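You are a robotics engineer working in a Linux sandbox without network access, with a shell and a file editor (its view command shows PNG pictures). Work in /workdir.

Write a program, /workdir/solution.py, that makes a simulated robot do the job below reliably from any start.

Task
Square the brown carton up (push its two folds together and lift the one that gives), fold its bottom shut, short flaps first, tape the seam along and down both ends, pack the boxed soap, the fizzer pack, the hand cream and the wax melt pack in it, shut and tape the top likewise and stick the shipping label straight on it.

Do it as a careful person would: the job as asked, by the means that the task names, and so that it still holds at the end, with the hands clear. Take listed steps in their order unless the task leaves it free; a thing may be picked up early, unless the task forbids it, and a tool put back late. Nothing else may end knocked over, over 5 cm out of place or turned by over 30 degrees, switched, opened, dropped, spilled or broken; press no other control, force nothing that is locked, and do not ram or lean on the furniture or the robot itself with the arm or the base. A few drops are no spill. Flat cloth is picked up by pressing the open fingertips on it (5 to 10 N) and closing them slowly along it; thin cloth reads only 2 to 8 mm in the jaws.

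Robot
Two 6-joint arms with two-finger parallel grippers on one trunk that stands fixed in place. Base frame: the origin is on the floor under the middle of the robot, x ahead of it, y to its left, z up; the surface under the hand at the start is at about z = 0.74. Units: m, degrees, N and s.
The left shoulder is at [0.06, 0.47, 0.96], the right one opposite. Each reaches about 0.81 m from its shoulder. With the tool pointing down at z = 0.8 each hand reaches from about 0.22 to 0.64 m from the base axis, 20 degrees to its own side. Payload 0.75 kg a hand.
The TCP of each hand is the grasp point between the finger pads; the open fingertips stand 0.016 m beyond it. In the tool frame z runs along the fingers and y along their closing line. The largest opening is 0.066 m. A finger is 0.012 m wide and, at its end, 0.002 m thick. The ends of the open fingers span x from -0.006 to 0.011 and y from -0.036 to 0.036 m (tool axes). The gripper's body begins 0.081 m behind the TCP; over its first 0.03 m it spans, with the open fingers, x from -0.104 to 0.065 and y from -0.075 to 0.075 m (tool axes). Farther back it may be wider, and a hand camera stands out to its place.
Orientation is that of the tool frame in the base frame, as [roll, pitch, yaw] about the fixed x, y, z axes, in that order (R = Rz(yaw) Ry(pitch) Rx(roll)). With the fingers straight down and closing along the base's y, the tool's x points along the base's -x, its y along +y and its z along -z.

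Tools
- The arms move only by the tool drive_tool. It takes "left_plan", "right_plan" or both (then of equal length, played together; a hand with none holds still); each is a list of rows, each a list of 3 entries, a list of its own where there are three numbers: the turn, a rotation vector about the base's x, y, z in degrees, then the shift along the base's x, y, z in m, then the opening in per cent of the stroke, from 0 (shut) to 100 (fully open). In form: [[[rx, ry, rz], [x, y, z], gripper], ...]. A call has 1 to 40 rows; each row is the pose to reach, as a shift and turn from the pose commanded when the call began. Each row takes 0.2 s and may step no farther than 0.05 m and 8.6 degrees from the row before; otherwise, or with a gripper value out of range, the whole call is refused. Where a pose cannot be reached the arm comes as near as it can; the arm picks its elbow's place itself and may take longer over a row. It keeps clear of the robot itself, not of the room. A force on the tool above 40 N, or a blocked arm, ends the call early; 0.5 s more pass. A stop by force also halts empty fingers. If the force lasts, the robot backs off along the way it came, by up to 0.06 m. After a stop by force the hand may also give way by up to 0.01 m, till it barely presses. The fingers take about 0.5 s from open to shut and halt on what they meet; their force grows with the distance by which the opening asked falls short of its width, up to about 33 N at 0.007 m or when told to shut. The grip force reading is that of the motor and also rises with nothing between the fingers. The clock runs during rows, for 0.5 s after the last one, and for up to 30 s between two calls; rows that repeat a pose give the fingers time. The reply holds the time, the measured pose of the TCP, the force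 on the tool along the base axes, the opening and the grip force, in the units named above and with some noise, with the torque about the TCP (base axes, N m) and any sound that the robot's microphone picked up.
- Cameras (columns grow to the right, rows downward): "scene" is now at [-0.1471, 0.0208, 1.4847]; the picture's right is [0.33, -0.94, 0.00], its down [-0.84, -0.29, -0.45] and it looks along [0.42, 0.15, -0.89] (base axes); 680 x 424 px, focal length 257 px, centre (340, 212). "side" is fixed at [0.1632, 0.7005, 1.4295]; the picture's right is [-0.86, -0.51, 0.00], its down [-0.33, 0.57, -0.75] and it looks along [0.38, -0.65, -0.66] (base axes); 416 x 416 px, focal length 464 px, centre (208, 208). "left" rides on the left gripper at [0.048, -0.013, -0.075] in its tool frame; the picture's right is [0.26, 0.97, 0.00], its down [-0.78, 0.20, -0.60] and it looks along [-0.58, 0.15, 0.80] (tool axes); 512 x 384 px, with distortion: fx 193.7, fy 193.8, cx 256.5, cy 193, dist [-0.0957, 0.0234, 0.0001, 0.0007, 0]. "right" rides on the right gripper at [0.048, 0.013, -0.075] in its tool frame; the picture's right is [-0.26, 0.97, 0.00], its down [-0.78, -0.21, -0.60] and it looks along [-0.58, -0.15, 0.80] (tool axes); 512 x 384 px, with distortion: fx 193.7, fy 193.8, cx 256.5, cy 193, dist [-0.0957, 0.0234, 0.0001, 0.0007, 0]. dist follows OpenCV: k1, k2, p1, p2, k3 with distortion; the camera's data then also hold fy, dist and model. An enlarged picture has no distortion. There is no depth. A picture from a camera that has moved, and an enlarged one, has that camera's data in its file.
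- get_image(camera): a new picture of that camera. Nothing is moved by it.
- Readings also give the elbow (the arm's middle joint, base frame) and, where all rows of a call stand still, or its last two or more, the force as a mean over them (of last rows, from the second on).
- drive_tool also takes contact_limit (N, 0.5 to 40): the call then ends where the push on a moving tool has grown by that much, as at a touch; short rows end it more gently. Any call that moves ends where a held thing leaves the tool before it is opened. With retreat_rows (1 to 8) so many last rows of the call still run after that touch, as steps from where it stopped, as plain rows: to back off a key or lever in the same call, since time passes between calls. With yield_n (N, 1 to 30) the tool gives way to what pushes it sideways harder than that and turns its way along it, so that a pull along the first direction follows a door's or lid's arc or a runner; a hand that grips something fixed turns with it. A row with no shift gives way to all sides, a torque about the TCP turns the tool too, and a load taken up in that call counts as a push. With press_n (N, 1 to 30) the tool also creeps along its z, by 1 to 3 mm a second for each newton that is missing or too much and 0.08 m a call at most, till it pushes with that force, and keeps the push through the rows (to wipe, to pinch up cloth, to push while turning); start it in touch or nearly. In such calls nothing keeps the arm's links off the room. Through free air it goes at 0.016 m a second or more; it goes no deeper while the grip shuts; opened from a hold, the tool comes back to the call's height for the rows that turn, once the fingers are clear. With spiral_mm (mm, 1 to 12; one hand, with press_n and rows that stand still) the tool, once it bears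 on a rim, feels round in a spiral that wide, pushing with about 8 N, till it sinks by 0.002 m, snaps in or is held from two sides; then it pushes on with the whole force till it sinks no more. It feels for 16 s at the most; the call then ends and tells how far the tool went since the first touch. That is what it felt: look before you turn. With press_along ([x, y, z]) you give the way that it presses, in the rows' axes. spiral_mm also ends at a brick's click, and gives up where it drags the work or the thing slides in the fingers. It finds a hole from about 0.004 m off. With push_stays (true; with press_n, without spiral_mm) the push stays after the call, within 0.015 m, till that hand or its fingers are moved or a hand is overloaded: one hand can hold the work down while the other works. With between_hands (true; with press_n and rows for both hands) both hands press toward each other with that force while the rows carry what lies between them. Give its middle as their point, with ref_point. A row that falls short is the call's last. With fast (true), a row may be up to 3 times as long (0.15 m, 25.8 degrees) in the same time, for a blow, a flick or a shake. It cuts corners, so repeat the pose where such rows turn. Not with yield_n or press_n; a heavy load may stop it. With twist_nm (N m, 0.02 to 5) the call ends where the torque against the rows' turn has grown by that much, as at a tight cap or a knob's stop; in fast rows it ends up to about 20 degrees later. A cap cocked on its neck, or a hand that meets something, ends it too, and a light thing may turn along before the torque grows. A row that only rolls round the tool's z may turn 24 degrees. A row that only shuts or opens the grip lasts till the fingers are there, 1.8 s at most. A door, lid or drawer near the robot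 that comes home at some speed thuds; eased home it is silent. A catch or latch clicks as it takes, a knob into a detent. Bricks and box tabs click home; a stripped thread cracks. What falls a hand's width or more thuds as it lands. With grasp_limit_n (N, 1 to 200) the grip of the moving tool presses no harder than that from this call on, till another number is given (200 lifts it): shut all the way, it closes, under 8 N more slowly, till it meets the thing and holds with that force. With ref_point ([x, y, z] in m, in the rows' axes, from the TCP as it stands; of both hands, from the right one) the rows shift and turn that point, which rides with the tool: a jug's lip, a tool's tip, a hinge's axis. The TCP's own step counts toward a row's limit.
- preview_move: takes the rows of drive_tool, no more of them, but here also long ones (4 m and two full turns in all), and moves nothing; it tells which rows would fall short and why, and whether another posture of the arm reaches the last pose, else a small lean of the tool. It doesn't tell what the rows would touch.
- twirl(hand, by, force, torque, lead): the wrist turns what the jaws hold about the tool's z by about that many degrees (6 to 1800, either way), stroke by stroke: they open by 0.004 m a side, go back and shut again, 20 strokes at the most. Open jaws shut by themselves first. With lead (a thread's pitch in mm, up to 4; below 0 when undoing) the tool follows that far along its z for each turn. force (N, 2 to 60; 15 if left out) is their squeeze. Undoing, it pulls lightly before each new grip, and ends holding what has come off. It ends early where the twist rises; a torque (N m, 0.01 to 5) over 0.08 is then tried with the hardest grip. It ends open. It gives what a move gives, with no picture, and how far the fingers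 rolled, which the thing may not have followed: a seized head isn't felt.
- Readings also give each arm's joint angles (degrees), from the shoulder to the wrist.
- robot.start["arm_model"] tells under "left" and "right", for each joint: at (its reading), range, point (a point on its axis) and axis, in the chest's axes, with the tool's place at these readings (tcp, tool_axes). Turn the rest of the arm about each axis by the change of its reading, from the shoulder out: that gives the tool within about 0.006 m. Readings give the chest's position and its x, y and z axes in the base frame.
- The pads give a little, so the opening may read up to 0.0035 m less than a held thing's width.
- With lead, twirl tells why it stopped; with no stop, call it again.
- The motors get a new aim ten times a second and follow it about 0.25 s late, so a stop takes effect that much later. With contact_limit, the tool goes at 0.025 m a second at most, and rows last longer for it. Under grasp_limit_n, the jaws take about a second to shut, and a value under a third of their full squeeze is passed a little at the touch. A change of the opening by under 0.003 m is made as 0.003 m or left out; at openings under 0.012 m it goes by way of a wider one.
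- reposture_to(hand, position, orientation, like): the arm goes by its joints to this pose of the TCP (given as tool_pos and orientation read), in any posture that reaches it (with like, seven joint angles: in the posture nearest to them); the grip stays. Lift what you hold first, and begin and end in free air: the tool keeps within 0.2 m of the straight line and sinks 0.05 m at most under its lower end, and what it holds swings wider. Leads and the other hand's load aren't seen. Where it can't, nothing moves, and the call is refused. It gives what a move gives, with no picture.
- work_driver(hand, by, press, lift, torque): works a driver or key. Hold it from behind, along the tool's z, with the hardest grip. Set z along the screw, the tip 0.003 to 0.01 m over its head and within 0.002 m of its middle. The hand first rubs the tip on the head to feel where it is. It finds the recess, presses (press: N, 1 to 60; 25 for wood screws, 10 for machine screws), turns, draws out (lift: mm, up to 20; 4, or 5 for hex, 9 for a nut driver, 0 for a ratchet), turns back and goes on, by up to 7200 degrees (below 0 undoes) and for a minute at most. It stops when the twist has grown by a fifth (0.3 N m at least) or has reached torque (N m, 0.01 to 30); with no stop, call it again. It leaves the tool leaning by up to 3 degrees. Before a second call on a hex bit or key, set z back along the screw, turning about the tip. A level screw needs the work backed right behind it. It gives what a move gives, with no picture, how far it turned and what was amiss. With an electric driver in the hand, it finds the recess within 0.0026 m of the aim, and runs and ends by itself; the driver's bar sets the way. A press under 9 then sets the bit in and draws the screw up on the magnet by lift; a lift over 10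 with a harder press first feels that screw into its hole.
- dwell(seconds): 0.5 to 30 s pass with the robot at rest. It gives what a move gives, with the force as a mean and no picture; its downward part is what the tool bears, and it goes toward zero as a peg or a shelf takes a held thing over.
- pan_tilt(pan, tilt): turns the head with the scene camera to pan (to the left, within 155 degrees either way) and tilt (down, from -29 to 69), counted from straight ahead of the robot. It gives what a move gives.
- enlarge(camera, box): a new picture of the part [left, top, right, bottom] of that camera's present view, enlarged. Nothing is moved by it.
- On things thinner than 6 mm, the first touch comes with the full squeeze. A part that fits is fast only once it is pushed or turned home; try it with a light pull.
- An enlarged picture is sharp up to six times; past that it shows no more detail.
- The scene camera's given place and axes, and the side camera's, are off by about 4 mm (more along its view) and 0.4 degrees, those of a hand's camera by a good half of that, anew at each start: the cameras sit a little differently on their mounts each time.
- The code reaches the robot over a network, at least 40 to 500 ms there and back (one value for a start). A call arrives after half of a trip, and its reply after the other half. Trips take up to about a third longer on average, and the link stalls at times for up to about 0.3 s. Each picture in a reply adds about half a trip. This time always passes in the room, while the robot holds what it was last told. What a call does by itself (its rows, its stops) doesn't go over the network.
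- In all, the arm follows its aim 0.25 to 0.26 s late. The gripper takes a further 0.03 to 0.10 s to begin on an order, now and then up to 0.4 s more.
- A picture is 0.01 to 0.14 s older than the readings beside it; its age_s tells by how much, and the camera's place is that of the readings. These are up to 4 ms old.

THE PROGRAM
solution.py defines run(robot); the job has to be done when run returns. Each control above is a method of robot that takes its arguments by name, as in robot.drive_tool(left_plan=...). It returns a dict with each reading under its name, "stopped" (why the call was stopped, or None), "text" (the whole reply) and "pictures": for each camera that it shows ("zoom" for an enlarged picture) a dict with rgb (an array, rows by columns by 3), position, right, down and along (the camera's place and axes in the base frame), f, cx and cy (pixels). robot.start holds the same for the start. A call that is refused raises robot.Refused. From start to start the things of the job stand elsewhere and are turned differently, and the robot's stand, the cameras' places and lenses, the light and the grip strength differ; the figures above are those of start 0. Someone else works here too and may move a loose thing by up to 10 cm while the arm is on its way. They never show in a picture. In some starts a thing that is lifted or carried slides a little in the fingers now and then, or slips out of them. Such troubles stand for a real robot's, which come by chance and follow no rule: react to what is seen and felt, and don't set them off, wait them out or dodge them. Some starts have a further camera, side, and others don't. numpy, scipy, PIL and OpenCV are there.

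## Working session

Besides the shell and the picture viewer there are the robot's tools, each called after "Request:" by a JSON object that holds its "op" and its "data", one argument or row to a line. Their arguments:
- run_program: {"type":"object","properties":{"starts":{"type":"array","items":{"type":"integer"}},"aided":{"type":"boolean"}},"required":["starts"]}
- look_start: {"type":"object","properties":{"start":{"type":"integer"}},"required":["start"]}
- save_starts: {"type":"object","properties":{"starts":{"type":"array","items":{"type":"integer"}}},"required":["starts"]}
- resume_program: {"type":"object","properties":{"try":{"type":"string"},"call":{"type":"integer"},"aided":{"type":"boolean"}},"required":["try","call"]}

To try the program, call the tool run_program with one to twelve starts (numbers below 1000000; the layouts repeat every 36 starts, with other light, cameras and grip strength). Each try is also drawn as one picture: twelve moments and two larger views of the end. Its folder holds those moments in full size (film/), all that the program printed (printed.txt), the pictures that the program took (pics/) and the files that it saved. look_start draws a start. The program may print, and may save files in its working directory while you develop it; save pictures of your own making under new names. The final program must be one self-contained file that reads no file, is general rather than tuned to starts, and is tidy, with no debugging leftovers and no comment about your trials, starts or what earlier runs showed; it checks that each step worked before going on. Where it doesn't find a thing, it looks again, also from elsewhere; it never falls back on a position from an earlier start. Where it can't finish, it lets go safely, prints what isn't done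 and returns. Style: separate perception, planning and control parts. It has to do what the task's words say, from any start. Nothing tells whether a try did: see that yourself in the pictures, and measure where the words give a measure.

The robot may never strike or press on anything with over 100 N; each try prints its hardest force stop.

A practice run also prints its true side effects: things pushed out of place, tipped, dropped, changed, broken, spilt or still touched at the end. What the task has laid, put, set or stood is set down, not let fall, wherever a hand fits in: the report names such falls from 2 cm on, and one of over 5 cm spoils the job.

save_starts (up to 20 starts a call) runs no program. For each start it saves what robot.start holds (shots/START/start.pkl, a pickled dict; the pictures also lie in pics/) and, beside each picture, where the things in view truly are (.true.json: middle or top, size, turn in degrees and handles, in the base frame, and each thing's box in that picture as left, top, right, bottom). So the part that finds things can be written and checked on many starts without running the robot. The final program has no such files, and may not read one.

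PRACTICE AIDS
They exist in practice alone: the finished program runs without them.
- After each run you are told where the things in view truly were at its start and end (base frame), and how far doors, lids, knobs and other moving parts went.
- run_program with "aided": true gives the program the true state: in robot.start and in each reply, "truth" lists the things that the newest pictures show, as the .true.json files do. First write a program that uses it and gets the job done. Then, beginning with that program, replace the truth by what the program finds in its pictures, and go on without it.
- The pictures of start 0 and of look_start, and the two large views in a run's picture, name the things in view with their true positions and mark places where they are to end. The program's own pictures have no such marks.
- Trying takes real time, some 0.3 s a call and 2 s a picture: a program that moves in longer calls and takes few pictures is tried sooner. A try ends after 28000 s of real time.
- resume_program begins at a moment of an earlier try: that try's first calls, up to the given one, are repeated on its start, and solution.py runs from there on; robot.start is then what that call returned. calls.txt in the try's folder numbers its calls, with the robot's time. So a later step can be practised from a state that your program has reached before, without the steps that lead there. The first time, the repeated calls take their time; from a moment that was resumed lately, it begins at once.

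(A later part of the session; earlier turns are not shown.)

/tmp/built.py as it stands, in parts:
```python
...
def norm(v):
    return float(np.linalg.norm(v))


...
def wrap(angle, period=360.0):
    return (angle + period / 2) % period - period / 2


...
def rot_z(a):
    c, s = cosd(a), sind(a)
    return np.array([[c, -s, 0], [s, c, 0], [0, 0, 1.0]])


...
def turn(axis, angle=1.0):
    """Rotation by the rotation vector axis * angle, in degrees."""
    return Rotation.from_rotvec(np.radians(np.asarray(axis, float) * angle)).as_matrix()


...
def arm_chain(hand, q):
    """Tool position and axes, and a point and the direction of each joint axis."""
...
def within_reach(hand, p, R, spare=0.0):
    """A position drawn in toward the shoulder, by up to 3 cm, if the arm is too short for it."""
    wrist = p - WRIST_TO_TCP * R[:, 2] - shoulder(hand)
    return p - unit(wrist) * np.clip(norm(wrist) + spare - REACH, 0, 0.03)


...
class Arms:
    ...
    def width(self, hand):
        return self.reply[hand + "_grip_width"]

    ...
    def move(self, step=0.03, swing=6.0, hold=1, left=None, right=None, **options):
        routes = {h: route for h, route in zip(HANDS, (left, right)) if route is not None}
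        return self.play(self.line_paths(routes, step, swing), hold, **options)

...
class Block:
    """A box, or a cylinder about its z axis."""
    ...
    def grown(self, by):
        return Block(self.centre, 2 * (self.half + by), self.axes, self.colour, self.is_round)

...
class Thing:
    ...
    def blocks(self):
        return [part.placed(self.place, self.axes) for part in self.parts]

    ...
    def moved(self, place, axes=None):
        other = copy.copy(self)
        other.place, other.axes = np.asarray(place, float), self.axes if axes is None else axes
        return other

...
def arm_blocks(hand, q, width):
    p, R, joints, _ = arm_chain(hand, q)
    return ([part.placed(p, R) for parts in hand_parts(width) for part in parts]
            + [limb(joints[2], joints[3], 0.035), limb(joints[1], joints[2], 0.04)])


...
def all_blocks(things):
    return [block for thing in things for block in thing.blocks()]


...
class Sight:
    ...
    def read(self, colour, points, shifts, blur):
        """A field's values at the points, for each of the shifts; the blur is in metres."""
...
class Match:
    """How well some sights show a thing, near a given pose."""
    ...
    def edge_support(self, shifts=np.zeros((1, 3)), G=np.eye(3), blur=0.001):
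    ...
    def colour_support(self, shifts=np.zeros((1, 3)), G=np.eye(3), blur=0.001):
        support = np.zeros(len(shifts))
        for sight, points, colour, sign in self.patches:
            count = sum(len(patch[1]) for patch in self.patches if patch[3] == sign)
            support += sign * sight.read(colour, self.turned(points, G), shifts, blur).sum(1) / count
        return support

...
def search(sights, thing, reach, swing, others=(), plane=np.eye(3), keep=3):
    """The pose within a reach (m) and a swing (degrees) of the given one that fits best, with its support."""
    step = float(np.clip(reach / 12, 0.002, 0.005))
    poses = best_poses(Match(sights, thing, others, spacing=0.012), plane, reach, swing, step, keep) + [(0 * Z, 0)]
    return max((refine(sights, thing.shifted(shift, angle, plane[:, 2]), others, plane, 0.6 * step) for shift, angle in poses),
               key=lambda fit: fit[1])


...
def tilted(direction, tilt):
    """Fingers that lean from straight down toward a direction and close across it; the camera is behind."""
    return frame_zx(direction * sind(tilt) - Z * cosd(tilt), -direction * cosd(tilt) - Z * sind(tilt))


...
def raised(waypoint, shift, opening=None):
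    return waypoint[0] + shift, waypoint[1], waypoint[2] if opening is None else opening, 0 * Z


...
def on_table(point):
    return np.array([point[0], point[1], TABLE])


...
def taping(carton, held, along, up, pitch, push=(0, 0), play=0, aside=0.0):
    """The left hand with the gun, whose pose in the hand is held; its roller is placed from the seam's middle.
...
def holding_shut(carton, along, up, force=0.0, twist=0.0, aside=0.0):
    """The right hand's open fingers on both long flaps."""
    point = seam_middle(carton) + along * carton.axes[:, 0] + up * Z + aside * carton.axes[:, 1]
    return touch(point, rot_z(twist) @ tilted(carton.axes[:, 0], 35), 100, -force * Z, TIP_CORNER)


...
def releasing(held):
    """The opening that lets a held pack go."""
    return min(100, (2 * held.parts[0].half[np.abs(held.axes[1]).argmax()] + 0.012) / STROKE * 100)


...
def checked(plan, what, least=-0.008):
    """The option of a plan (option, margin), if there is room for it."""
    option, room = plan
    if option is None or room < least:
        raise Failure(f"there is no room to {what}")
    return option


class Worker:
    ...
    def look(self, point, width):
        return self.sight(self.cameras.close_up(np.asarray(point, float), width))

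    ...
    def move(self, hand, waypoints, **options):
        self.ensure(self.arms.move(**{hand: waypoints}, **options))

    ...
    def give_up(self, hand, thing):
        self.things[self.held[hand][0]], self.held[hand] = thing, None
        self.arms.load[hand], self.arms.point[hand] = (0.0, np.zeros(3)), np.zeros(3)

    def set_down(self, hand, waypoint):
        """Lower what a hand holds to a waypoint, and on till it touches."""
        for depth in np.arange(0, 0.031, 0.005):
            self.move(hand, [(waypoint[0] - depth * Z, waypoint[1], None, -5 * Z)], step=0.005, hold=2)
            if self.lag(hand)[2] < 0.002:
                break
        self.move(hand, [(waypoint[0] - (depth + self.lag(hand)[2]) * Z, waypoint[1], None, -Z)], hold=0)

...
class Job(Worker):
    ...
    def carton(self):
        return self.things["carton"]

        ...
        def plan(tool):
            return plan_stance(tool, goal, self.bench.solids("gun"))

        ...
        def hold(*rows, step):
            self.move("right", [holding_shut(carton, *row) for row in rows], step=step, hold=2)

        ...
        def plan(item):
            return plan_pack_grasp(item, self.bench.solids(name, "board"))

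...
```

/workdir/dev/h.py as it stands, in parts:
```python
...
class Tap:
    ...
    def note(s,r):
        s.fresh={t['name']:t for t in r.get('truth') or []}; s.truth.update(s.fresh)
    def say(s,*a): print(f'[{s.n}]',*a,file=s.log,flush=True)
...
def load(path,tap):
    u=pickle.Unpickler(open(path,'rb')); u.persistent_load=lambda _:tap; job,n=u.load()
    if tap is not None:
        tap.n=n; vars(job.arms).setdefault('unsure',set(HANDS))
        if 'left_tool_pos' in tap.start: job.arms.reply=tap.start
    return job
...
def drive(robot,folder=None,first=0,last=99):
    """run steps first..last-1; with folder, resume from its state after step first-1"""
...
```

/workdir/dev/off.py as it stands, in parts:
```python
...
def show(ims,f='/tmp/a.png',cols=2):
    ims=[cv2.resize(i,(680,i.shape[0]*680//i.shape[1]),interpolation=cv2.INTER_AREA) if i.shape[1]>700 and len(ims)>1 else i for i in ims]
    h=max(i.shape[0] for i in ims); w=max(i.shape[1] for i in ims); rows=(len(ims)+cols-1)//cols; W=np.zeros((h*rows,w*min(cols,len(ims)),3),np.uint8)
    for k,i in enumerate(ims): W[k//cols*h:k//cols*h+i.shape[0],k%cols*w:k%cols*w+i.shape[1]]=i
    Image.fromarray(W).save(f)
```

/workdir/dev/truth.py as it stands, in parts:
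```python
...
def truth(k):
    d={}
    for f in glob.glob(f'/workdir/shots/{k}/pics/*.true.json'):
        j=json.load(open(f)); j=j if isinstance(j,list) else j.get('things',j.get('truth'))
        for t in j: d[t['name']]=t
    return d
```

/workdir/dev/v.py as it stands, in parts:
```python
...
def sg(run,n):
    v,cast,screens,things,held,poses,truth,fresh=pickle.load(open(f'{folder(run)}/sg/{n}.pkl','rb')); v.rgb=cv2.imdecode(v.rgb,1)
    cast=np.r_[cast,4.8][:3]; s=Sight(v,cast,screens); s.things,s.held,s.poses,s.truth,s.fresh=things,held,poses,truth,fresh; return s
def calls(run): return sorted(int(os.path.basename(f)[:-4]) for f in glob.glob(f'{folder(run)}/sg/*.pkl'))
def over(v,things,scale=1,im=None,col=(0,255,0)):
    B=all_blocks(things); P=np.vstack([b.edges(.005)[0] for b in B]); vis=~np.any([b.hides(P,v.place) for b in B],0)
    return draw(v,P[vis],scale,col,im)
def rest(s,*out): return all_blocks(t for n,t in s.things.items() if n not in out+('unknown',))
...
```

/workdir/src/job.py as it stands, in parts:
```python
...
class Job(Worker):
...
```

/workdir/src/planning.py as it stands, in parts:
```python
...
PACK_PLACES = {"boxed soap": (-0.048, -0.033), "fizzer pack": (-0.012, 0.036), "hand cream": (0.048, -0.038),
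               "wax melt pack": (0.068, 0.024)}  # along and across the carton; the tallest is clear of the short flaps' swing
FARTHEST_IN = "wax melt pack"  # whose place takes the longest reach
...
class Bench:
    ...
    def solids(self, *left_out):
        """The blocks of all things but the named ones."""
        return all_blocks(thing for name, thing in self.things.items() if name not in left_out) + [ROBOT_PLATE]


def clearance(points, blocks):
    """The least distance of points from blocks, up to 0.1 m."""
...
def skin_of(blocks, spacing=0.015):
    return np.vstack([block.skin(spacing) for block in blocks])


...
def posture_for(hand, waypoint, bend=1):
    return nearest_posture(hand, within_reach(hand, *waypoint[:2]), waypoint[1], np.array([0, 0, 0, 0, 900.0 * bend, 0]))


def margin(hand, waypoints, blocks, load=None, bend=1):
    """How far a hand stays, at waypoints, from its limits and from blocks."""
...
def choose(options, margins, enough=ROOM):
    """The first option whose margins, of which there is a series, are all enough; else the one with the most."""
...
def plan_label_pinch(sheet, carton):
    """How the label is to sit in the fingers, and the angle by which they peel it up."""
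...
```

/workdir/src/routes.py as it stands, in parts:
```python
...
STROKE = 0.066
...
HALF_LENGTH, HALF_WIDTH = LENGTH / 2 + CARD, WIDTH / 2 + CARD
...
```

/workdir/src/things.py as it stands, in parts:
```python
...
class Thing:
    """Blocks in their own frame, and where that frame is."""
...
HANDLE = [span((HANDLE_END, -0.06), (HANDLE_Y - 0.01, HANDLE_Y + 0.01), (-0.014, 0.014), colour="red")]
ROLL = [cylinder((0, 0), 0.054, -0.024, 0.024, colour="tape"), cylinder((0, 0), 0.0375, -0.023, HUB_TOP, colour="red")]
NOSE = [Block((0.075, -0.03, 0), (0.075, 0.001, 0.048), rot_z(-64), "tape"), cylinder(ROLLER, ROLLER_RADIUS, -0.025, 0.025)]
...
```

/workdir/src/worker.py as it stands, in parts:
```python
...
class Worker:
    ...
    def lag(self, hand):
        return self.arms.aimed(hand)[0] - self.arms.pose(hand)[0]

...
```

```bash
cd /workdir && dev/p <<'E'
betw('planning','def plan_pack_place(','def plan_label_pinch(','''def packing_walls(carton):
    """The walls and upper flaps of the open carton as thick blocks; the flaps, which give, are set back."""
    return [Block(block.centre - (0.015 + back) * block.axes[:, 1], 2 * block.half + 0.03 * Y, block.axes)
            for first, back in ((0, 0), (2, 0.005)) for block in carton.blocks()[first::3]]


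def plan_pack_place(name, held, carton, packed):
    """The waypoints that bring a held pack down to its place in the carton, beside the packed blocks, and its pose there."""
    end, side = PACK_PLACES[name]
    along, aside = np.sign(end) * carton.axes[:, 0], np.sign(side) * carton.axes[:, 1]
    across = held.axes[:, np.abs(held.axes[1]).argmax()]
    across, longest = across * np.sign(across[1]), held.axes[:, 0] * np.sign(0.3 * held.axes[2, 0] - held.axes[0, 0])
    flat = np.column_stack([along, np.cross(Z, along), Z]) @ np.column_stack([longest, across, np.cross(longest, across)]).T
    cock = np.degrees(np.arcsin(flat[2, 1] * np.sign(flat[:, 1] @ aside)))
    walls, skin = packing_walls(carton), held.blocks()[0].skin(0.01)

    def resting(onward, outward, R):
        middle = carton.at(np.array([end, side, CARD / 2 - SHORT_HINGE])) + onward * along + outward * aside
        return held.moved(middle + np.abs((R @ held.axes)[2]) @ held.parts[0].half * Z, R @ held.axes)

    def lowered(onward, outward, lean, pitch):
        R = turn(np.cross(aside, Z), lean - cock) @ turn(np.cross(Z, along), pitch) @ flat
        item = resting(onward, outward, R)
        p, inward = item.place - R @ held.place, on_table(carton.place) - on_table(item.place)
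        way = [within_reach("left", p + 0.2 * Z + 0.45 * inward, R, 0.005), p + 0.08 * Z + 0.25 * inward, p + 0.03 * Z, p]
        return [(point, R, releasing(held), 0 * Z) for point in way]

    def margins(option):
        way = lowered(*option)
        yield min(clearance(p + skin @ R.T, walls + packed) for p, R, _, _ in way[2:])
        for waypoint in way[::-1]:
            yield margin("left", [waypoint], walls + [block.grown(-0.004) for block in packed])

    options = sorted(itertools.product((0, -0.005, 0.005), (0, 0.005, 0.01, -0.005), (16, 13, 19, 10, 7), (0, -5, 5, -10, 10, 15)),
                     key=lambda o: 1500 * abs(o[0]) + 500 * abs(o[1]) + 0.5 * abs(o[2] - 14) + 0.7 * abs(o[3]))
    option, room = choose(options, margins, 0.006)
    return (lowered(*option), resting(*option[:2], flat)), room


''')
sub('job','''            return checked(plan_pack_place(name, self.held["left"][1], self.carton, self.bench.solids()), f"put the {name} in")

        self.go("left", plan()[0][0])
''','''            packed = all_blocks(self.things[other] for other in self.packed)
            way, item = checked(plan_pack_place(name, self.held["left"][1], self.carton, packed), f"put the {name} in")
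            return [raised(waypoint, 0 * Z, 0) for waypoint in way], item, way

        self.go("left", plan()[0][0])
''')
sub('job','''        way, item = plan()
        self.move("left", way[:-1], step=0.015)
        self.set_down("left", way[-1])
        self.move("left", [(None, None, min(100, (self.arms.width("left") + 0.012) / STROKE * 100), 0 * Z)], hold=3)
        self.give_up("left", item)
        self.move("left", way[-2::-1], step=0.015)
''','''        way_in, item, way_out = plan()
        self.move("left", way_in[:-1], step=0.015)
        self.set_down("left", way_in[-1])
        self.move("left", [(None, None, way_out[-1][2], 0 * Z)], hold=3)
        self.give_up("left", item)
        self.move("left", way_out[-2::-1], step=0.015)
''')
E
cat > /tmp/pq.py <<'E'
import planning,time,re
from planning import *
ch=planning.choose; last=[]
def choose2(o,m,*a):
    r=ch(o,m,*a); last[:]=[r[0],[round(x*1000) for x in m(r[0])]]; return r
planning.choose=choose2
for run in '091_start7 091_start19 092_start8 092_start9 092_start6'.split():
    ns=[int(m.group(1))+1 for m in re.finditer(r'\[(\d+)\]  hold (boxed|fizzer|hand|wax)',open(f'/workdir/runs/{run}/dev.log').read())]
    for n in ns:
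        s=sg(run,n); c=s.things['carton']; name,held=s.held['left']
        packed=all_blocks(t for k,t in s.things.items() if k in PACKS and norm(t.place-c.place)<.1); t0=time.time()
        _,room=plan_pack_place(name,held,c,packed); print(run[4:],name[:6],len(packed),round(room*1000),last,f'{time.time()-t0:.1f}s')
E
dev/p < /tmp/pq.py
```

```text
start7 wax me 0 3 [(0, 0, 13, -5), [6, 3, 7, 19, 20]] 0.6s
start7 hand c 1 7 [(0, -0.005, 16, 0), [15, 7, 9, 22, 65]] 0.1s
start7 fizzer 2 6 [(0, -0.005, 16, 5), [6, 6, 9, 27, 40]] 0.2s
start7 boxed  3 3 [(0, -0.005, 13, 5), [13, 3, 7, 21, 65]] 1.0s
start19 fizzer 0 8 [(0, -0.005, 19, 10), [16, 8, 10, 34, 39]] 0.3s
start19 wax me 1 2 [(0, 0.01, 13, 0), [4, 2, 3, 14, 7]] 0.4s
start19 boxed  2 2 [(-0.005, 0, 19, -10), [11, 2, 3, 25, 65]] 0.9s
start19 hand c 3 1 [(0, 0.005, 19, 5), [5, 1, 1, 21, 65]] 0.8s
start8 fizzer 0 7 [(0, -0.005, 16, 5), [18, 7, 10, 27, 26]] 0.1s
start8 wax me 1 3 [(0, 0, 13, -5), [3, 3, 6, 18, 8]] 0.3s
start8 boxed  2 2 [(0, -0.005, 13, 0), [20, 2, 5, 17, 65]] 1.0s
start8 hand c 3 7 [(-0.005, 0, 19, 5), [7, 7, 7, 25, 65]] 0.5s
start9 boxed  0 6 [(0, 0, 16, 5), [12, 6, 6, 28, 65]] 0.1s
start9 fizzer 1 7 [(0, 0, 16, 5), [10, 7, 7, 29, 10]] 0.1s
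start9 hand c 2 7 [(0, -0.005, 16, 5), [12, 7, 9, 23, 65]] 0.1s
start9 wax me 3 1 [(0.005, 0, 10, -5), [1, 1, 8, 21, 9]] 0.5s
start6 hand c 0 6 [(0, -0.005, 16, -10), [15, 6, 8, 24, 65]] 0.3s
start6 boxed  1 3 [(0, 0, 16, 5), [13, 3, 3, 22, 65]] 0.8s
start6 wax me 2 2 [(0, 0.005, 13, 0), [7, 2, 4, 17, 7]] 0.8s
start6 fizzer 3 3 [(0.005, 0, 19, 0), [3, 5, 5, 19, 18]] 0.5s
```

```bash
cd /workdir && dev/p <<'E'
sub('planning','yield plan_pack_place(FARTHEST_IN, pack_held, carton, [])[1] + 0.01','yield 4 * plan_pack_place(FARTHEST_IN, pack_held, carton, [])[1] + 0.006')
E
cat > /tmp/aa.py <<'E'
from planning import *
def segs(hand,q):
    p,R,J,_=arm_chain(hand,q)
    return {'up':(J[1],J[2]),'fore':(J[2],J[3]),'hand':(J[3],p-.08*R[:,2]),'fing':(p-.08*R[:,2],p)}
def sd(a,b):
    A=np.linspace(*a,30);B=np.linspace(*b,30); return np.linalg.norm(A[:,None]-B[None],axis=-1).min()
def report(ql,qr):
    L,Rr=segs('left',ql),segs('right',qr)
    d=sorted((round(sd(a,b)*1000),i,j) for i,a in L.items() for j,b in Rr.items())[:2]
    return d, round(clearance(skin_of(arm_blocks('left',ql,.022),.015),arm_blocks('right',qr,.066))*1000)
E
dev/p <<'E'
exec(open('/tmp/aa.py').read())
import re
for run in '091_start7 091_start19 092_start8 092_start9 092_start6 086_start2'.split():
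    log=open(f'/workdir/runs/{run}/dev.log').read()
    for m in re.finditer(r'\[(\d+)\] roller \[ *-14\d',log):
        n=min(c for c in calls(run) if c>int(m.group(1))); s=sg(run,n)
        if not s.held['left']: continue
        c=s.things['carton']; held=s.held['left'][1]; wall=HALF_LENGTH+ROLLER_RADIUS
        qr=posture_for('right',holding_shut(c,.07,.002,16,45))
        print(run[4:],n,fmt(c)[:24],[report(posture_for('left',taping(c,held,*r)),qr) for r in ((-wall,-.057,90),(-wall,0,90),(-.065,.015,90))])
E
```

```text
start7 172 (0.337,0.052,0.866 y41.9 [([(127, 'fing', 'fore'), (155, 'hand', 'fore')], 72), ([(111, 'fing', 'fore'), (167, 'hand', 'fore')], 58), ([(99, 'fing', 'fore'), (121, 'fing', 'hand')], 44)]
start7 437 (0.333,0.061,0.793 y48.0 [([(125, 'fing', 'fore'), (144, 'hand', 'fore')], 52), ([(100, 'fing', 'fore'), (149, 'hand', 'fore')], 49), ([(89, 'fing', 'fore'), (120, 'fing', 'hand')], 37)]
start19 173 (0.327,0.048,0.866 y42.4 [([(128, 'fing', 'fore'), (158, 'hand', 'fore')], 72), ([(110, 'fing', 'fore'), (167, 'hand', 'fore')], 57), ([(97, 'fing', 'fore'), (120, 'fing', 'hand')], 42)]
start19 380 (0.335,0.062,0.793 y49.0 [([(121, 'fing', 'fore'), (142, 'hand', 'fore')], 54), ([(95, 'fing', 'fore'), (147, 'hand', 'fore')], 45), ([(86, 'fing', 'fore'), (119, 'fing', 'hand')], 34)]
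start8 197 (0.364,0.039,0.866 y40.5 [([(117, 'fing', 'fore'), (151, 'hand', 'fore')], 63), ([(102, 'fing', 'fore'), (164, 'hand', 'fore')], 48), ([(92, 'fing', 'fore'), (118, 'fing', 'hand')], 37)]
start8 429 (0.364,0.046,0.793 y47.0 [([(116, 'fing', 'fore'), (140, 'hand', 'fore')], 55), ([(91, 'fing', 'fore'), (146, 'hand', 'fore')], 40), ([(84, 'fing', 'fore'), (119, 'fing', 'hand')], 32)]
start9 227 (0.375,0.034,0.866 y42.7 [([(110, 'fing', 'fore'), (147, 'hand', 'fore')], 58), ([(96, 'fing', 'fore'), (160, 'hand', 'fore')], 43), ([(91, 'fing', 'fore'), (119, 'fing', 'hand')], 36)]
start9 479 (0.376,0.031,0.793 y50.2 [([(112, 'fing', 'fore'), (129, 'hand', 'fore')], 39), ([(83, 'fing', 'fore'), (133, 'hand', 'fore')], 35), ([(80, 'fing', 'fore'), (121, 'fing', 'hand')], 29)]
start9 532 (0.381,0.036,0.793 y50.4 [([(106, 'fing', 'fore'), (127, 'hand', 'fore')], 46), ([(78, 'fing', 'fore'), (134, 'hand', 'fore')], 29), ([(77, 'fing', 'fore'), (119, 'fing', 'hand')], 26)]
start6 190 (0.363,0.025,0.866 y42.6 [([(118, 'fing', 'fore'), (145, 'hand', 'fore')], 64), ([(99, 'fing', 'fore'), (156, 'hand', 'fore')], 47), ([(91, 'fing', 'fore'), (120, 'fing', 'hand')], 37)]
start6 429 (0.363,0.034,0.793 y48.3 [([(121, 'fing', 'fore'), (136, 'hand', 'fore')], 39), ([(94, 'fing', 'fore'), (140, 'hand', 'fore')], 44), ([(87, 'fing', 'fore'), (123, 'fing', 'hand')], 36)]
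start2 186 (0.342,0.054,0.866 y42.4 [([(121, 'fing', 'fore'), (156, 'hand', 'fore')], 67), ([(107, 'fing', 'fore'), (168, 'fing', 'hand')], 53), ([(95, 'fing', 'fore'), (119, 'fing', 'hand')], 40)]
start2 407 (0.336,0.053,0.793 y49.7 [([(118, 'fing', 'fore'), (143, 'hand', 'fore')], 57), ([(92, 'fing', 'fore'), (147, 'hand', 'fore')], 41), ([(85, 'fing', 'fore'), (121, 'fing', 'hand')], 32)]
```

```bash
cd /workdir && dev/p <<'E'
exec(open('/tmp/aa.py').read())
names=['bar','mount','housing','wrist']+['f']*8+['fore','upper']
def pairs(ql,qr):
    L,R=arm_blocks('left',ql,.022),arm_blocks('right',qr,.066)
    return sorted((round(clearance(a.skin(.01),[b])*1000),names[i],names[j]) for i,a in enumerate(L) for j,b in enumerate(R))[:2]
wall=HALF_LENGTH+ROLLER_RADIUS
for run,n in (('092_start6',429),('092_start9',479),('092_start9',532),('092_start8',429)):
    s=sg(run,n); c=s.things['carton']; held=s.held['left'][1]
    job=load(f'/workdir/runs/{run}/s1.pkl',None); z=job.arms.zero
    print(run,z['left'].round(1),z['right'].round(1))
    for tw,al in ((45,.07),(60,.07),(30,.07),(45,.085)):
        qr=posture_for('right',holding_shut(c,al,.002,16,tw))
        print(' ',tw,al,qr.round(),[pairs(posture_for('left',taping(c,held,*r))-z['left'],qr-z['right']) for r in ((-wall+.013,-.055,90),(-.065,.0,90))])
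E
```

```text
092_start6 [ 0.5  0.1 -0.1 -1.7  0.9  1.2] [-0.7 -0.1 -0.   2.6  0.9 -1.4]
  45 0.07 [ 51.  52.  50.  29.  54. -54.] [[(38, 'housing', 'fore'), (52, 'f', 'fore')], [(30, 'f', 'fore'), (33, 'f', 'fore')]]
  60 0.07 [ 49.  61.  34.  32.  69. -66.] [[(62, 'f', 'fore'), (63, 'housing', 'fore')], [(45, 'f', 'fore'), (46, 'f', 'fore')]]
  30 0.07 [ 54.  48.  59.  21.  43. -36.] [[(20, 'housing', 'fore'), (33, 'f', 'fore')], [(9, 'f', 'fore'), (10, 'f', 'fore')]]
  45 0.085 [ 51.  57.  41.  27.  58. -52.] [[(47, 'housing', 'fore'), (51, 'f', 'fore')], [(30, 'f', 'fore'), (33, 'f', 'fore')]]
092_start9 [-0.3 -0.4  0.2  1.1 -0.1 -0.3] [ 0.6 -0.  -0.3 -1.7  0.6 -1.7]
  45 0.07 [ 50.  55.  45.  29.  57. -56.] [[(44, 'housing', 'fore'), (58, 'f', 'fore')], [(35, 'f', 'fore'), (36, 'f', 'fore')]]
  60 0.07 [ 48.  67.  20.  31.  76. -65.] [[(57, 'f', 'fore'), (59, 'f', 'fore')], [(46, 'f', 'fore'), (47, 'f', 'fore')]]
  30 0.07 [ 52.  50.  55.  22.  46. -39.] [[(24, 'housing', 'fore'), (41, 'f', 'fore')], [(15, 'f', 'fore'), (18, 'f', 'fore')]]
  45 0.085 [ 50.  61.  33.  27.  63. -53.] [[(53, 'f', 'fore'), (55, 'f', 'fore')], [(34, 'f', 'fore'), (34, 'f', 'fore')]]
092_start9 [-0.3 -0.4  0.2  1.1 -0.1 -0.3] [ 0.6 -0.  -0.3 -1.7  0.6 -1.7]
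  45 0.07 [ 50.  58.  40.  28.  60. -55.] [[(50, 'housing', 'fore'), (54, 'f', 'fore')], [(32, 'f', 'fore'), (32, 'f', 'fore')]]
  60 0.07 [ 48.  68.  20.  32.  76. -66.] [[(54, 'f', 'fore'), (56, 'f', 'fore')], [(43, 'f', 'fore'), (45, 'f', 'fore')]]
  30 0.07 [ 52.  52.  51.  22.  47. -39.] [[(29, 'housing', 'fore'), (38, 'f', 'fore')], [(12, 'f', 'fore'), (15, 'f', 'fore')]]
  45 0.085 [ 50.  66.  23.  26.  67. -51.] [[(45, 'f', 'fore'), (46, 'f', 'fore')], [(29, 'f', 'fore'), (30, 'f', 'fore')]]
092_start8 [-0.1  0.  -0.3  0.4  1.4 -1.5] [ 0.7  0.  -0.1 -2.1  1.5  3. ]
  45 0.07 [ 52.  55.  45.  27.  55. -51.] [[(62, 'f', 'fore'), (62, 'housing', 'fore')], [(37, 'f', 'fore'), (39, 'f', 'fore')]]
  60 0.07 [ 50.  65.  25.  30.  72. -62.] [[(68, 'f', 'fore'), (68, 'f', 'fore')], [(53, 'f', 'fore'), (53, 'f', 'fore')]]
  30 0.07 [ 54.  50.  54.  18.  44. -32.] [[(43, 'housing', 'fore'), (44, 'f', 'fore')], [(14, 'f', 'fore'), (19, 'f', 'fore')]]
  45 0.085 [ 52.  61.  34.  25.  60. -48.] [[(58, 'f', 'fore'), (61, 'f', 'fore')], [(37, 'f', 'fore'), (39, 'f', 'fore')]]
```

```bash
cd /workdir && dev/p <<'E'
sub('routes','''rot_z(twist) @ tilted(carton.axes[:, 0], 35), 100''','''rot_z(twist) @ tilted(carton.axes[:, 0], max(35, 12 + twist / 2)), 100''')
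E
dev/p <<'E'
exec(open('/tmp/aa.py').read())
names=['bar','mount','housing','wrist']+['f']*8+['fore','upper']
def pairs(ql,qr):
    L,R=arm_blocks('left',ql,.022),arm_blocks('right',qr,.066)
    return sorted((round(clearance(a.skin(.01),[b])*1000),names[i],names[j]) for i,a in enumerate(L) for j,b in enumerate(R))[:2]
wall=HALF_LENGTH+ROLLER_RADIUS
for run,n in (('092_start6',429),('092_start9',532),('092_start6',190),('091_start7',172)):
    s=sg(run,n); c=s.things['carton']; held=s.held['left'][1]
    job=load(f'/workdir/runs/{run}/s1.pkl',None); z=job.arms.zero
    for tw,al in ((45,.07),(55,.07),(60,.07)):
        qr=posture_for('right',holding_shut(c,al,.002,16,tw))
        w=taping(c,held,-.065,.012,90); g=held.moved(w[0]+w[1]@held.place,w[1]@held.axes)
        print(' ',tw,al,qr.round(),[pairs(posture_for('left',taping(c,held,*r))-z['left'],qr-z['right']) for r in ((-wall+.013,-.055,90),(-.065,.0,90))],'gun',round(clearance(skin_of(g.blocks()),arm_blocks('right',qr,.066))*1000))
E
```

```text
  45 0.07 [ 51.  52.  50.  29.  54. -54.] [[(38, 'housing', 'fore'), (52, 'f', 'fore')], [(30, 'f', 'fore'), (33, 'f', 'fore')]] gun 36
  55 0.07 [ 49.  55.  47.  37.  59. -69.] [[(57, 'housing', 'fore'), (68, 'f', 'fore')], [(50, 'f', 'fore'), (51, 'f', 'fore')]] gun 39
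  60 0.07 [ 47.  57.  44.  41.  63. -75.] [[(69, 'housing', 'fore'), (74, 'f', 'fore')], [(60, 'f', 'fore'), (60, 'f', 'fore')]] gun 41
  45 0.07 [ 50.  58.  40.  28.  60. -55.] [[(50, 'housing', 'fore'), (54, 'f', 'fore')], [(32, 'f', 'fore'), (32, 'f', 'fore')]] gun 29
  55 0.07 [ 47.  62.  34.  36.  66. -68.] [[(64, 'f', 'fore'), (64, 'f', 'fore')], [(49, 'f', 'fore'), (51, 'f', 'fore')]] gun 39
  60 0.07 [ 46.  66.  27.  40.  71. -72.] [[(67, 'f', 'fore'), (69, 'f', 'fore')], [(59, 'f', 'fore'), (61, 'f', 'fore')]] gun 41
  45 0.07 [ 51.  45.  50.  24.  58. -45.] [[(54, 'f', 'fore'), (54, 'f', 'fore')], [(30, 'f', 'fore'), (35, 'f', 'fore')]] gun 40
  55 0.07 [ 48.  46.  49.  34.  61. -60.] [[(68, 'f', 'fore'), (73, 'f', 'fore')], [(51, 'f', 'fore'), (55, 'f', 'fore')]] gun 39
  60 0.07 [ 47.  48.  47.  38.  64. -67.] [[(76, 'f', 'fore'), (80, 'f', 'fore')], [(63, 'f', 'fore'), (65, 'f', 'fore')]] gun 41
  45 0.07 [ 55.  46.  48.  21.  57. -39.] [[(66, 'f', 'fore'), (68, 'f', 'fore')], [(43, 'f', 'fore'), (47, 'f', 'fore')]] gun 40
  55 0.07 [ 52.  47.  48.  32.  59. -55.] [[(83, 'f', 'fore'), (88, 'f', 'fore')], [(65, 'f', 'fore'), (70, 'f', 'fore')]] gun 39
  60 0.07 [ 51.  48.  47.  37.  61. -62.] [[(92, 'f', 'fore'), (95, 'f', 'fore')], [(77, 'f', 'fore'), (81, 'f', 'fore')]] gun 41
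```

```bash
cd /workdir && dev/p <<'E'
sub('routes','''def holding_shut(''','''HOLDING_TWIST = 55  # that takes the right arm out of the left one's way


def holding_shut(''')
sub('planning','holding_shut(carton, 0.07, 0, 16, 45)','holding_shut(carton, 0.07, 0, 16, HOLDING_TWIST)')
sub('job','''for twist in range(5, 46, 5)], (0.07, 0.002, 16, 45), step''','''for twist in range(5, HOLDING_TWIST + 1, 5)], (0.07, 0.002, 16, HOLDING_TWIST), step''')
sub('job','''        hold((0.07, 0.004, 0, 45), (0.07, 0.024, 0, 45), (0.07, 0.054, 0, 45, -0.12), (-0.03, 0.084, 0, 30, -0.17), step=0.01)''',
'''        hold(*[(0.07, up, 0, HOLDING_TWIST) for up in (0.004, 0.024)], (0.07, 0.054, 0, 45, -0.12), (-0.03, 0.084, 0, 30, -0.17), step=0.01)''')
note('- fixed: arms met in taping (HOLDING_TWIST 55), pack place now optimised against thick walls (wax was blocked on the rim)')
E
grep -E "^\[(44[5-9]|45[0-4])\]" runs/092_start6/dev.log | cut -c1-130; ls runs/092_start6/sg | sort -n | awk -F. '$1>444 && $1<456' | tr '\n' ' '; cat dev/off.py | grep -n "def show" -A14; sed -n 75,186p src/fitting.py
```

```text
[445]   fit [0.74] (0.602,0.002,0.769 y-67.8)
[445]  track gun 0 (0.602,0.002,0.769 y-67.8) | true 
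[445]   plan take the tape gun 4 
[445]   plan drag the tape gun 7 
[449]   fit [0.62] None
[450]   fit [0.69] (0.602,0.002,0.769 y-35.0)
[450]  seek gun (0.602,0.002,0.769 y-35.0) | true [ 0.604 -0.001  0.769] y-68.0 t0
[450]  track gun 66 (0.602,0.002,0.769 y-35.0) | true [ 0.604 -0.001  0.769] y-68.0 t0
[450]   transit right 2 4
[453]   fit [0.65] None
[454]   fit [0.67] (0.602,0.002,0.769 y-67.9)
[454]  seek gun (0.602,0.002,0.769 y-67.9) | true [ 0.604 -0.001  0.769] y-68.0 t0
[454]  track gun 66 (0.602,0.002,0.769 y-67.9) | true [ 0.604 -0.001  0.769] y-68.0 t0
[454]   transit right 2 4
445.pkl 448.pkl 449.pkl 450.pkl 452.pkl 453.pkl 454.pkl 21:def show(ims,f='/tmp/a.png',cols=2):
22-    ims=[cv2.resize(i,(680,i.shape[0]*680//i.shape[1]),interpolation=cv2.INTER_AREA) if i.shape[1]>700 and len(ims)>1 else i for i in ims]
23-    h=max(i.shape[0] for i in ims); w=max(i.shape[1] for i in ims); rows=(len(ims)+cols-1)//cols; W=np.zeros((h*rows,w*min(cols,len(ims)),3),np.uint8)
24-    for k,i in enumerate(ims): W[k//cols*h:k//cols*h+i.shape[0],k%cols*w:k%cols*w+i.shape[1]]=i
25-    Image.fromarray(W).save(f)
        own = ((points - self.view.place) @ self.view.axes).astype(np.float32)
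        moves = (shifts @ self.view.axes).astype(np.float32)
        column, row = self.view.pixels_of(*(own[:, k] + moves[:, k, None] for k in range(3)))
        image = self.field(colour, blur * self.view.focal[0] / np.linalg.norm(own, axis=1).mean())
        return cv2.remap(image, column - 0.5, row - 0.5, cv2.INTER_LINEAR)


class Match:
    """How well some sights show a thing, near a given pose."""

    def __init__(self, sights, thing, others=(), spacing=0.005):
        blocks = thing.blocks()
        hiding = blocks + list(others)
        points, directions = (np.vstack(k) for k in zip(*[block.edges(spacing) for block in blocks]))
        self.centre, self.lines, self.patches = thing.place, [], []
        self.radius = np.linalg.norm(points - thing.place, axis=1).max()
        for sight in sights:
            shown = sight.shown(points, hiding)
            if shown.any():
                self.lines.append((sight, points[shown], directions[shown], self.shares(sight.view, points[shown], spacing)))
            for block in blocks:
                if block.colour:
                    self.patches += self.colour_samples(sight, block, hiding, 1.5 * spacing)
        self.count = sum(line[3].sum() for line in self.lines)
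        self.colour_count = sum(len(patch[1]) for patch in self.patches if patch[3] > 0)

    @staticmethod
    def shares(view, points, spacing):
        """Weights for points on edges, so that those which crowd together in the picture count as one."""
        pixels = view.project(points)
        radius = 1.5 * spacing * view.focal[0] / np.linalg.norm(points - view.place, axis=1)
        return np.minimum(1, 3 / KDTree(pixels).query_ball_point(pixels, radius, return_length=True))

    @staticmethod
    def colour_samples(sight, block, hiding, spacing):
        """Points that should show a block's colour (1), and points just outside its outline that should not (-1)."""
        eye, skin, halo = sight.view.place, block.skin(spacing), block.grown(0.005).edges(spacing)[0]
        halo = halo[~block.grown(0.002).hides(2 * halo - eye, eye)]
        samples = [(sight, points[sight.shown(points, hiding)], block.colour, sign) for points, sign in ((skin, 1), (halo, -1))]
        return [sample for sample in samples if len(sample[1])]

    def turned(self, points, G):
        return self.centre + (points - self.centre) @ G.T

    def edge_support(self, shifts=np.zeros((1, 3)), G=np.eye(3), blur=0.001):
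        total = np.zeros(len(shifts))
        for sight, points, directions, shares in self.lines:
            points = self.turned(points, G)
            run = (sight.view.project(points + 0.001 * directions @ G.T) - sight.view.project(points)) @ [1, 1j]
            across = -shares * (run / np.maximum(np.abs(run), 1e-9)) ** 2
            slopes = sight.read(None, points, shifts, blur)
            total += slopes.reshape(len(shifts), -1) @ np.column_stack([across.real, across.imag]).astype(np.float32).ravel()
        return total / max(self.count, 1)

    def colour_support(self, shifts=np.zeros((1, 3)), G=np.eye(3), blur=0.001):
        support = np.zeros(len(shifts))
        for sight, points, colour, sign in self.patches:
            count = sum(len(patch[1]) for patch in self.patches if patch[3] == sign)
            support += sign * sight.read(colour, self.turned(points, G), shifts, blur).sum(1) / count
        return support

    def support(self, *pose):
        return self.edge_support(*pose) + 0.5 * self.colour_support(*pose)


def grid(reach, step):
    return np.arange(-round(reach / step), round(reach / step) + 1) * step


def best_poses(match, plane, reach, swing, step, keep=1):
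    """The shifts and turns in a plane (axes) that fit best, out of a grid with that step."""
    shifts = np.stack(np.meshgrid(grid(reach, step), grid(reach, step)), -1).reshape(-1, 2) @ plane[:, :2].T
    angles = grid(swing, np.degrees(1.3 * step / match.radius))
    scores = np.array([match.support(shifts, turn(plane[:, 2], angle), 0.7 * step) for angle in angles])
    poses = []
    for _ in range(keep):
        i, j = np.unravel_index(scores.argmax(), scores.shape)
        poses.append((shifts[j], angles[i]))
        scores[max(i - 3, 0):i + 4, np.linalg.norm(shifts - shifts[j], axis=1) < 3.5 * step] = -np.inf
    return poses


def refine(sights, thing, others=(), plane=np.eye(3), step=0.002):
    """The pose near the given one that fits best, with its support."""
    while step > 0.0002:
        match = Match(sights, thing, others)
        (shift, angle), = best_poses(match, plane, 3 * step, np.degrees(3.9 * step / match.radius), step)
        thing, step = thing.shifted(shift, angle, plane[:, 2]), step / 2.5
    return thing, float(Match(sights, thing, others).support()[0])


def refine_freely(sights, thing, others, plane):
    """The same, leaving the plane too."""
    for k in range(1, 7):
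        thing, support = refine(sights, thing, others, np.roll(plane, k, 1))
    return thing, support


def search(sights, thing, reach, swing, others=(), plane=np.eye(3), keep=3):
    """The pose within a reach (m) and a swing (degrees) of the given one that fits best, with its support."""
    step = float(np.clip(reach / 12, 0.002, 0.005))
    poses = best_poses(Match(sights, thing, others, spacing=0.012), plane, reach, swing, step, keep) + [(0 * Z, 0)]
    return max((refine(sights, thing.shifted(shift, angle, plane[:, 2]), others, plane, 0.6 * step) for shift, angle in poses),
               key=lambda fit: fit[1])


def blobs(sight, colour, height, least):
    """Where patches of a colour, larger than an area, lie if they are at that height; the largest first."""
    _, _, stats, middles = cv2.connectedComponentsWithStats((sight.field(colour, 2) > 0.5).astype(np.uint8))
    places = sight.view.on_plane(middles, height * Z)
    areas = stats[:, cv2.CC_STAT_AREA] * (np.linalg.norm(places - sight.view.place, axis=1) / sight.view.focal[0]) ** 2
    return [places[i] for i in np.argsort(-areas) if i > 0 and areas[i] > least]
```

```bash
cd /workdir && dev/p <<'E'
from finding import *
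a,b=sg('092_start6',448),sg('092_start6',449); g=a.things['gun']
for S,n in (([a],'scene'),([b],'hand'),([a,b],'both')):
    m=Match(S,g,rest(a,'gun')); print(n,m.edge_support(),m.colour_support(),m.count,m.colour_count)
    roll,_=search(S,Thing(ROLL,g.place,g.axes),.02,0,rest(a,'gun'),keep=1)
    print([(an,round(float(mm.colour_support()[0]),2),mm.colour_count) for an in (-10,0,10,20,33,45) for mm in [Match(S,Thing(HANDLE+NOSE,roll.place,rot_z(an)@g.axes),roll.blocks()+rest(a,'gun'),.012)]])
show([cv2.resize(over(s.view,[g]),None,fx=.7,fy=.7,interpolation=cv2.INTER_AREA) for s in (a,b)])
E
sed -n 160,202p src/things.py
```

```text
scene [0.2747] [0.4461] 155.60844155844154 449
[(-10, 0.02, 61), (0, 0.03, 55), (10, 0.05, 26), (20, 0.05, 16), (33, 0.07, 12), (45, -0.04, 13)]
hand [0.3377] [0.7277] 107.65 310
[(-10, 0.28, 7), (0, 0.8, 7), (10, 0.12, 14), (20, 0.27, 22), (33, 0.04, 19), (45, -0.13, 16)]
both [0.3005] [0.5608] 263.2584415584415 759
[(-10, 0.06, 69), (0, 0.1, 61), (10, 0.11, 40), (20, 0.15, 37), (33, 0.07, 31), (45, -0.07, 30)]
    return Carton([spot[0], spot[1], height], rot_z(yaw), 90.0, [[lower_flaps] * 4, upper_flaps])


HANDLE = [span((HANDLE_END, -0.06), (HANDLE_Y - 0.01, HANDLE_Y + 0.01), (-0.014, 0.014), colour="red")]
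ROLL = [cylinder((0, 0), 0.054, -0.024, 0.024, colour="tape"), cylinder((0, 0), 0.0375, -0.023, HUB_TOP, colour="red")]
NOSE = [Block((0.075, -0.03, 0), (0.075, 0.001, 0.048), rot_z(-64), "tape"), cylinder(ROLLER, ROLLER_RADIUS, -0.025, 0.025)]


def gun(place, axes):
    return Thing(HANDLE + ROLL + NOSE, place, axes)


def pack(name, place, axes):
    return Thing([Block(np.zeros(3), PACKS[name], colour=name)], place, axes)


def label(place, axes):
    return Thing([Block(np.zeros(3), LABEL_SIZE, colour="white")], place, axes)


def drooping_label(place, axes):
    """The label held by its near third, from which the other two hang down."""
    size = np.array(LABEL_SIZE) / [3, 1, 1]
    parts, crease = [], -LABEL_SIZE[0] / 2 * X
    for bend in (0, 12, 24):
        along = size[0] * rot_y(bend) @ X
        parts.append(Block(crease + along / 2, size, rot_y(bend), "white"))
        crease = crease + along
    return Thing(parts, place, axes)


def feeder(shipping_label):
    """The feeder under a label that has not been taken yet."""
    return Thing([span((-0.033, 0.085), (-0.06, 0.06), (-0.075, -0.001))], shipping_label.place, shipping_label.axes)


def board(packs):
    """The board under packs that have not been taken yet."""
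    middle = np.mean([one.place for one in packs], 0)
    yaw = np.degrees(np.angle(sum(np.exp(2j * np.radians(one.yaw)) for one in packs))) / 2
    return Thing([Block(np.zeros(3), (0.2, 0.15, BOARD))], [middle[0], middle[1], TABLE + BOARD / 2], rot_z(yaw))
```

View /tmp/a.png

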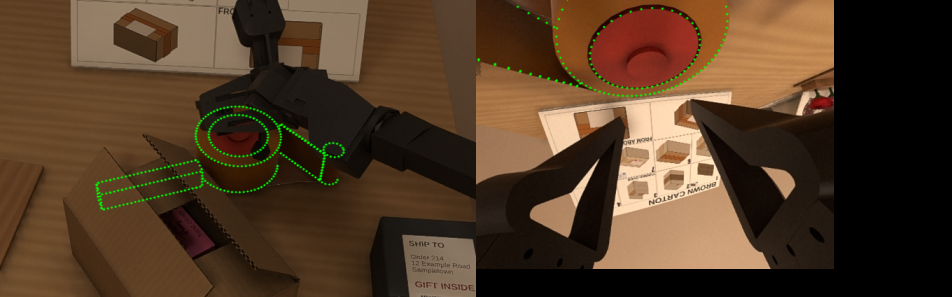

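```bash
cd /workdir && W=130 dev/l 092_start9 472 570 | grep -v -E "plan|track gun [0-3] |tcp in"; W=120 dev/t 092_start9 497 500; python dev/v.py 092_start9 590p 605p
```

```text
[472] track carton 0 (0.379,0.034,0.793 y49.7) sh90 fl[90, 90, 47, 47] | true [0.43, -0.016, 0.792] y-130.0 t90 babf=90 batf=47 fr
[475] seek carton (0.376,0.031,0.793 y50.2) sh90 fl[90, 90, 90, 90] | true [0.43, -0.016, 0.792] y-130.0 t90 babf=90 batf=90 frbf=
[476] roller [-146. -1. -42.] F [ 0.7 -1.3 -1. ]
[479] hold gun 2
[480] drive_tool ['heard: rip, snap, rip, rip']
[480] roller [-106. -6. -9.] F [-3.7 -5. -7.4]
[481] roller [-76. -19. 15.] F [-1.5 1.5 -4.5]
[482] roller [-78. -4. 11.] F [ 1.1 -6.4 6.7]
[483] roller [-61. -2. 11.] F [ 1.3 -5.9 8.6]
[487] roller [87. 3. 1.] F [-6.2 0.2 2. ]
[488] track carton 3 (0.379,0.033,0.793 y50.2) sh90 fl[90, 90, 90, 90] | true [0.431, -0.016, 0.792] y-130.0 t90 batf=90 frbf=90 f
[491] roller [140. 1. 4.] F [-4.9 0.5 -3.9]
[492] roller [115. 3. -11.] F [ 3.1 5. -6. ]
[493] drive_tool ['heard: rip, snap, rip']
[493] roller [115. 2. -46.] F [ 6.4 6.6 -1.3]
[494] drive_tool ['heard: snap']
[494] roller [114. -1. -47.] F [10.8 5.1 -4. ]
[495] roller [183. 1. 58.] F [-6.2 1.3 -5.9]
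[499] drive_tool ['stopped in row 21 (left hand): the held thing left the tool; the commanded pose is now the measured one']
[499] TROUBLE Traceback (most recent call last):
[508] track gun 13 (0.607,0.026,0.769 y-77.4) | true 
[515] seek gun (0.607,0.026,0.769 y-77.4) | true [0.601 0.028 0.769] y-78.0 t0
[517] gun width 0.0221 tilt 45
[521] hold gun 21
[524] track carton 1 (0.378,0.033,0.793 y50.0) sh90 fl[90, 90, 90, 90] | true [0.432, -0.014, 0.792] y-130.0 t90 batf=90 frbf=90 f
[527] seek carton (0.381,0.036,0.793 y50.4) sh90 fl[90, 90, 90, 90] | true [0.433, -0.013, 0.792] y-130.0 t90 babf=90 batf=90 frbf
[528] roller [-145. -1. -43.] F [ 0.5 -1.1 -1.8]
[532] hold gun 7
[533] drive_tool ['heard: rip, snap, rip, rip']
[533] roller [-109. -5. -3.] F [-4.2 -5.3 -8.3]
[534] roller [-78. -17. 15.] F [-1.8 0.4 -5.5]
[535] roller [-78. -2. 13.] F [ 1.7 -6. 6.8]
[536] roller [-63. -1. 13.] F [-0.3 -6.5 8.3]
[540] roller [88. 4. 3.] F [-5.4 0.9 1.7]
[541] track carton 0 (0.382,0.036,0.793 y50.4) sh90 fl[90, 90, 90, 90] | true [0.433, -0.013, 0.792] y-129.0 t90 batf=90 frbf=90 f
[544] roller [139. 3. 7.] F [-7.6 0.3 -3.7]
[545] roller [114. 3. -8.] F [ 8.5 4.8 -6. ]
[546] drive_tool ['heard: rip, snap, rip']
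[546] roller [113. 2. -43.] F [ 6. 5.8 -1.1]
[547] drive_tool ['heard: snap']
[547] roller [111. -1. -43.] F [11.1 4.2 -3.1]
[548] roller [182. 0. 64.] F [-7.1 1.4 -6.4]
[559] tape [1. 1. 1.]
[559] == 11 put the tape gun back
[560] track gun 13 (0.615,0.016,0.769 y-77.4) | true [0.609 0.018 0.769] y-78.0 t0
[497] R p[342.8,-602.1,1096.2] lag[1.7,-0.5,-1.7] push[0,0,0] F[4,0,2] w66 | [0.432, -0.014, 0.792] y-130.0 t90 batf=90 
[498] L p[527.4,119.6,933.3] lag[-1.1,-0.5,-6.3] push[0,0,0] F[-1,0,-3] w22 | [0.432, -0.014, 0.792] y-130.0 t90 batf=90
[499] L p[563.2,91.6,803.5] lag[0.0,0.0,0.0] push[0,0,0] F[-4,2,1] w0 | [0.432, -0.014, 0.792] y-130.0 t90 babf=90 batf=
[500] L p[563.1,91.9,801.4] lag[0.2,-0.3,2.1] push[0,0,0] F[-2,1,5] w13 | [0.432, -0.014, 0.792] y-130.0 t90 babf=90 bat
```

View /tmp/a.png

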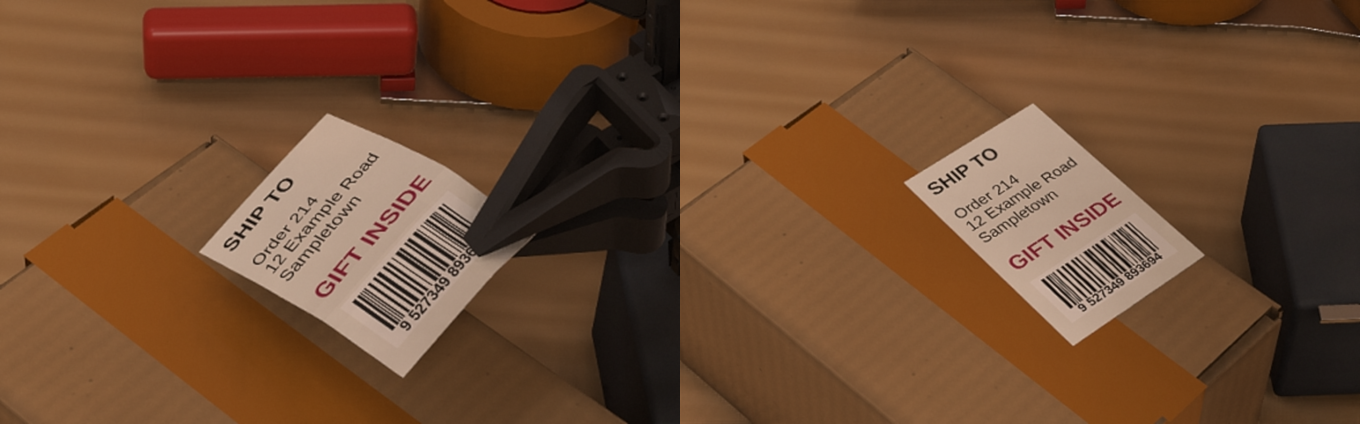

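```bash
cd /workdir && grep SAVED runs/092_start8/dev.log | tail -3; grep SAVED runs/092_start9/dev.log | tail -2;  grep SAVED runs/091_start7/dev.log | tail -2; grep SAVED runs/091_start19/dev.log | tail -2; cat > dev/xl.py <<'E'
"""watch the label between the moves of lay_label"""
from h import *
import job as J
def watch():
    ll=J.Job.lay_label
    def lay(s):
        mv=s.move
        def move(hand,*a,**k):
            mv(hand,*a,**k); r=s.arms.reply; s.look(s.carton.place+.05*Z,.25); s.arms.reply=r
            T=s.robot.truth; l,c=T['shipping label'],T['brown carton']; A=rot_z(c['yaw']+180)
            s.robot.say('W',hand,((np.array(l['centre'])-c['centre'])@A*1000).round(),'dyaw',round(wrap(l['yaw']-c['yaw']-90,180),1),'tilt',l['tilt'],'fresh' if 'shipping label' in s.robot.fresh else '','lagR',((s.lag('right')@s.carton.axes)*1000).round(),'w',s.arms.width('right'))
        s.move=move
        try: ll(s)
        finally: del s.move
    J.Job.lay_label=lay
E
cat > solution.py <<'E'
import sys; sys.path.insert(0,'/workdir/dev')
from h import *
import xl
def run(robot): xl.watch(); drive(robot,'092_start8',12,99)
E
python - <<'E'
import pickle,sys
sys.path.insert(0,'/workdir/dev')
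from v import *
s=sg('092_start8',508); print(s.truth['shipping label'],s.truth['brown carton'])
E
```

```text
[457] SAVED s11
[476] SAVED s12
[508] SAVED s13
[576] SAVED s12
[611] SAVED failed
[479] SAVED s12
[504] SAVED s13
[422] SAVED s12
[450] SAVED s13
{'name': 'shipping label', 'centre': [0.394, 0.005, 0.845], 'size': [0.076, 0.114, 0.0], 'yaw': -40.0, 'tilt': 0, 'foot_top_z': [0.844, 0.846]} {'name': 'brown carton', 'centre': [0.423, -0.008, 0.792], 'size': [0.22, 0.101, 0.004], 'yaw': -133.0, 'tilt': 90, 'foot_top_z': [0.742, 0.843]}
```

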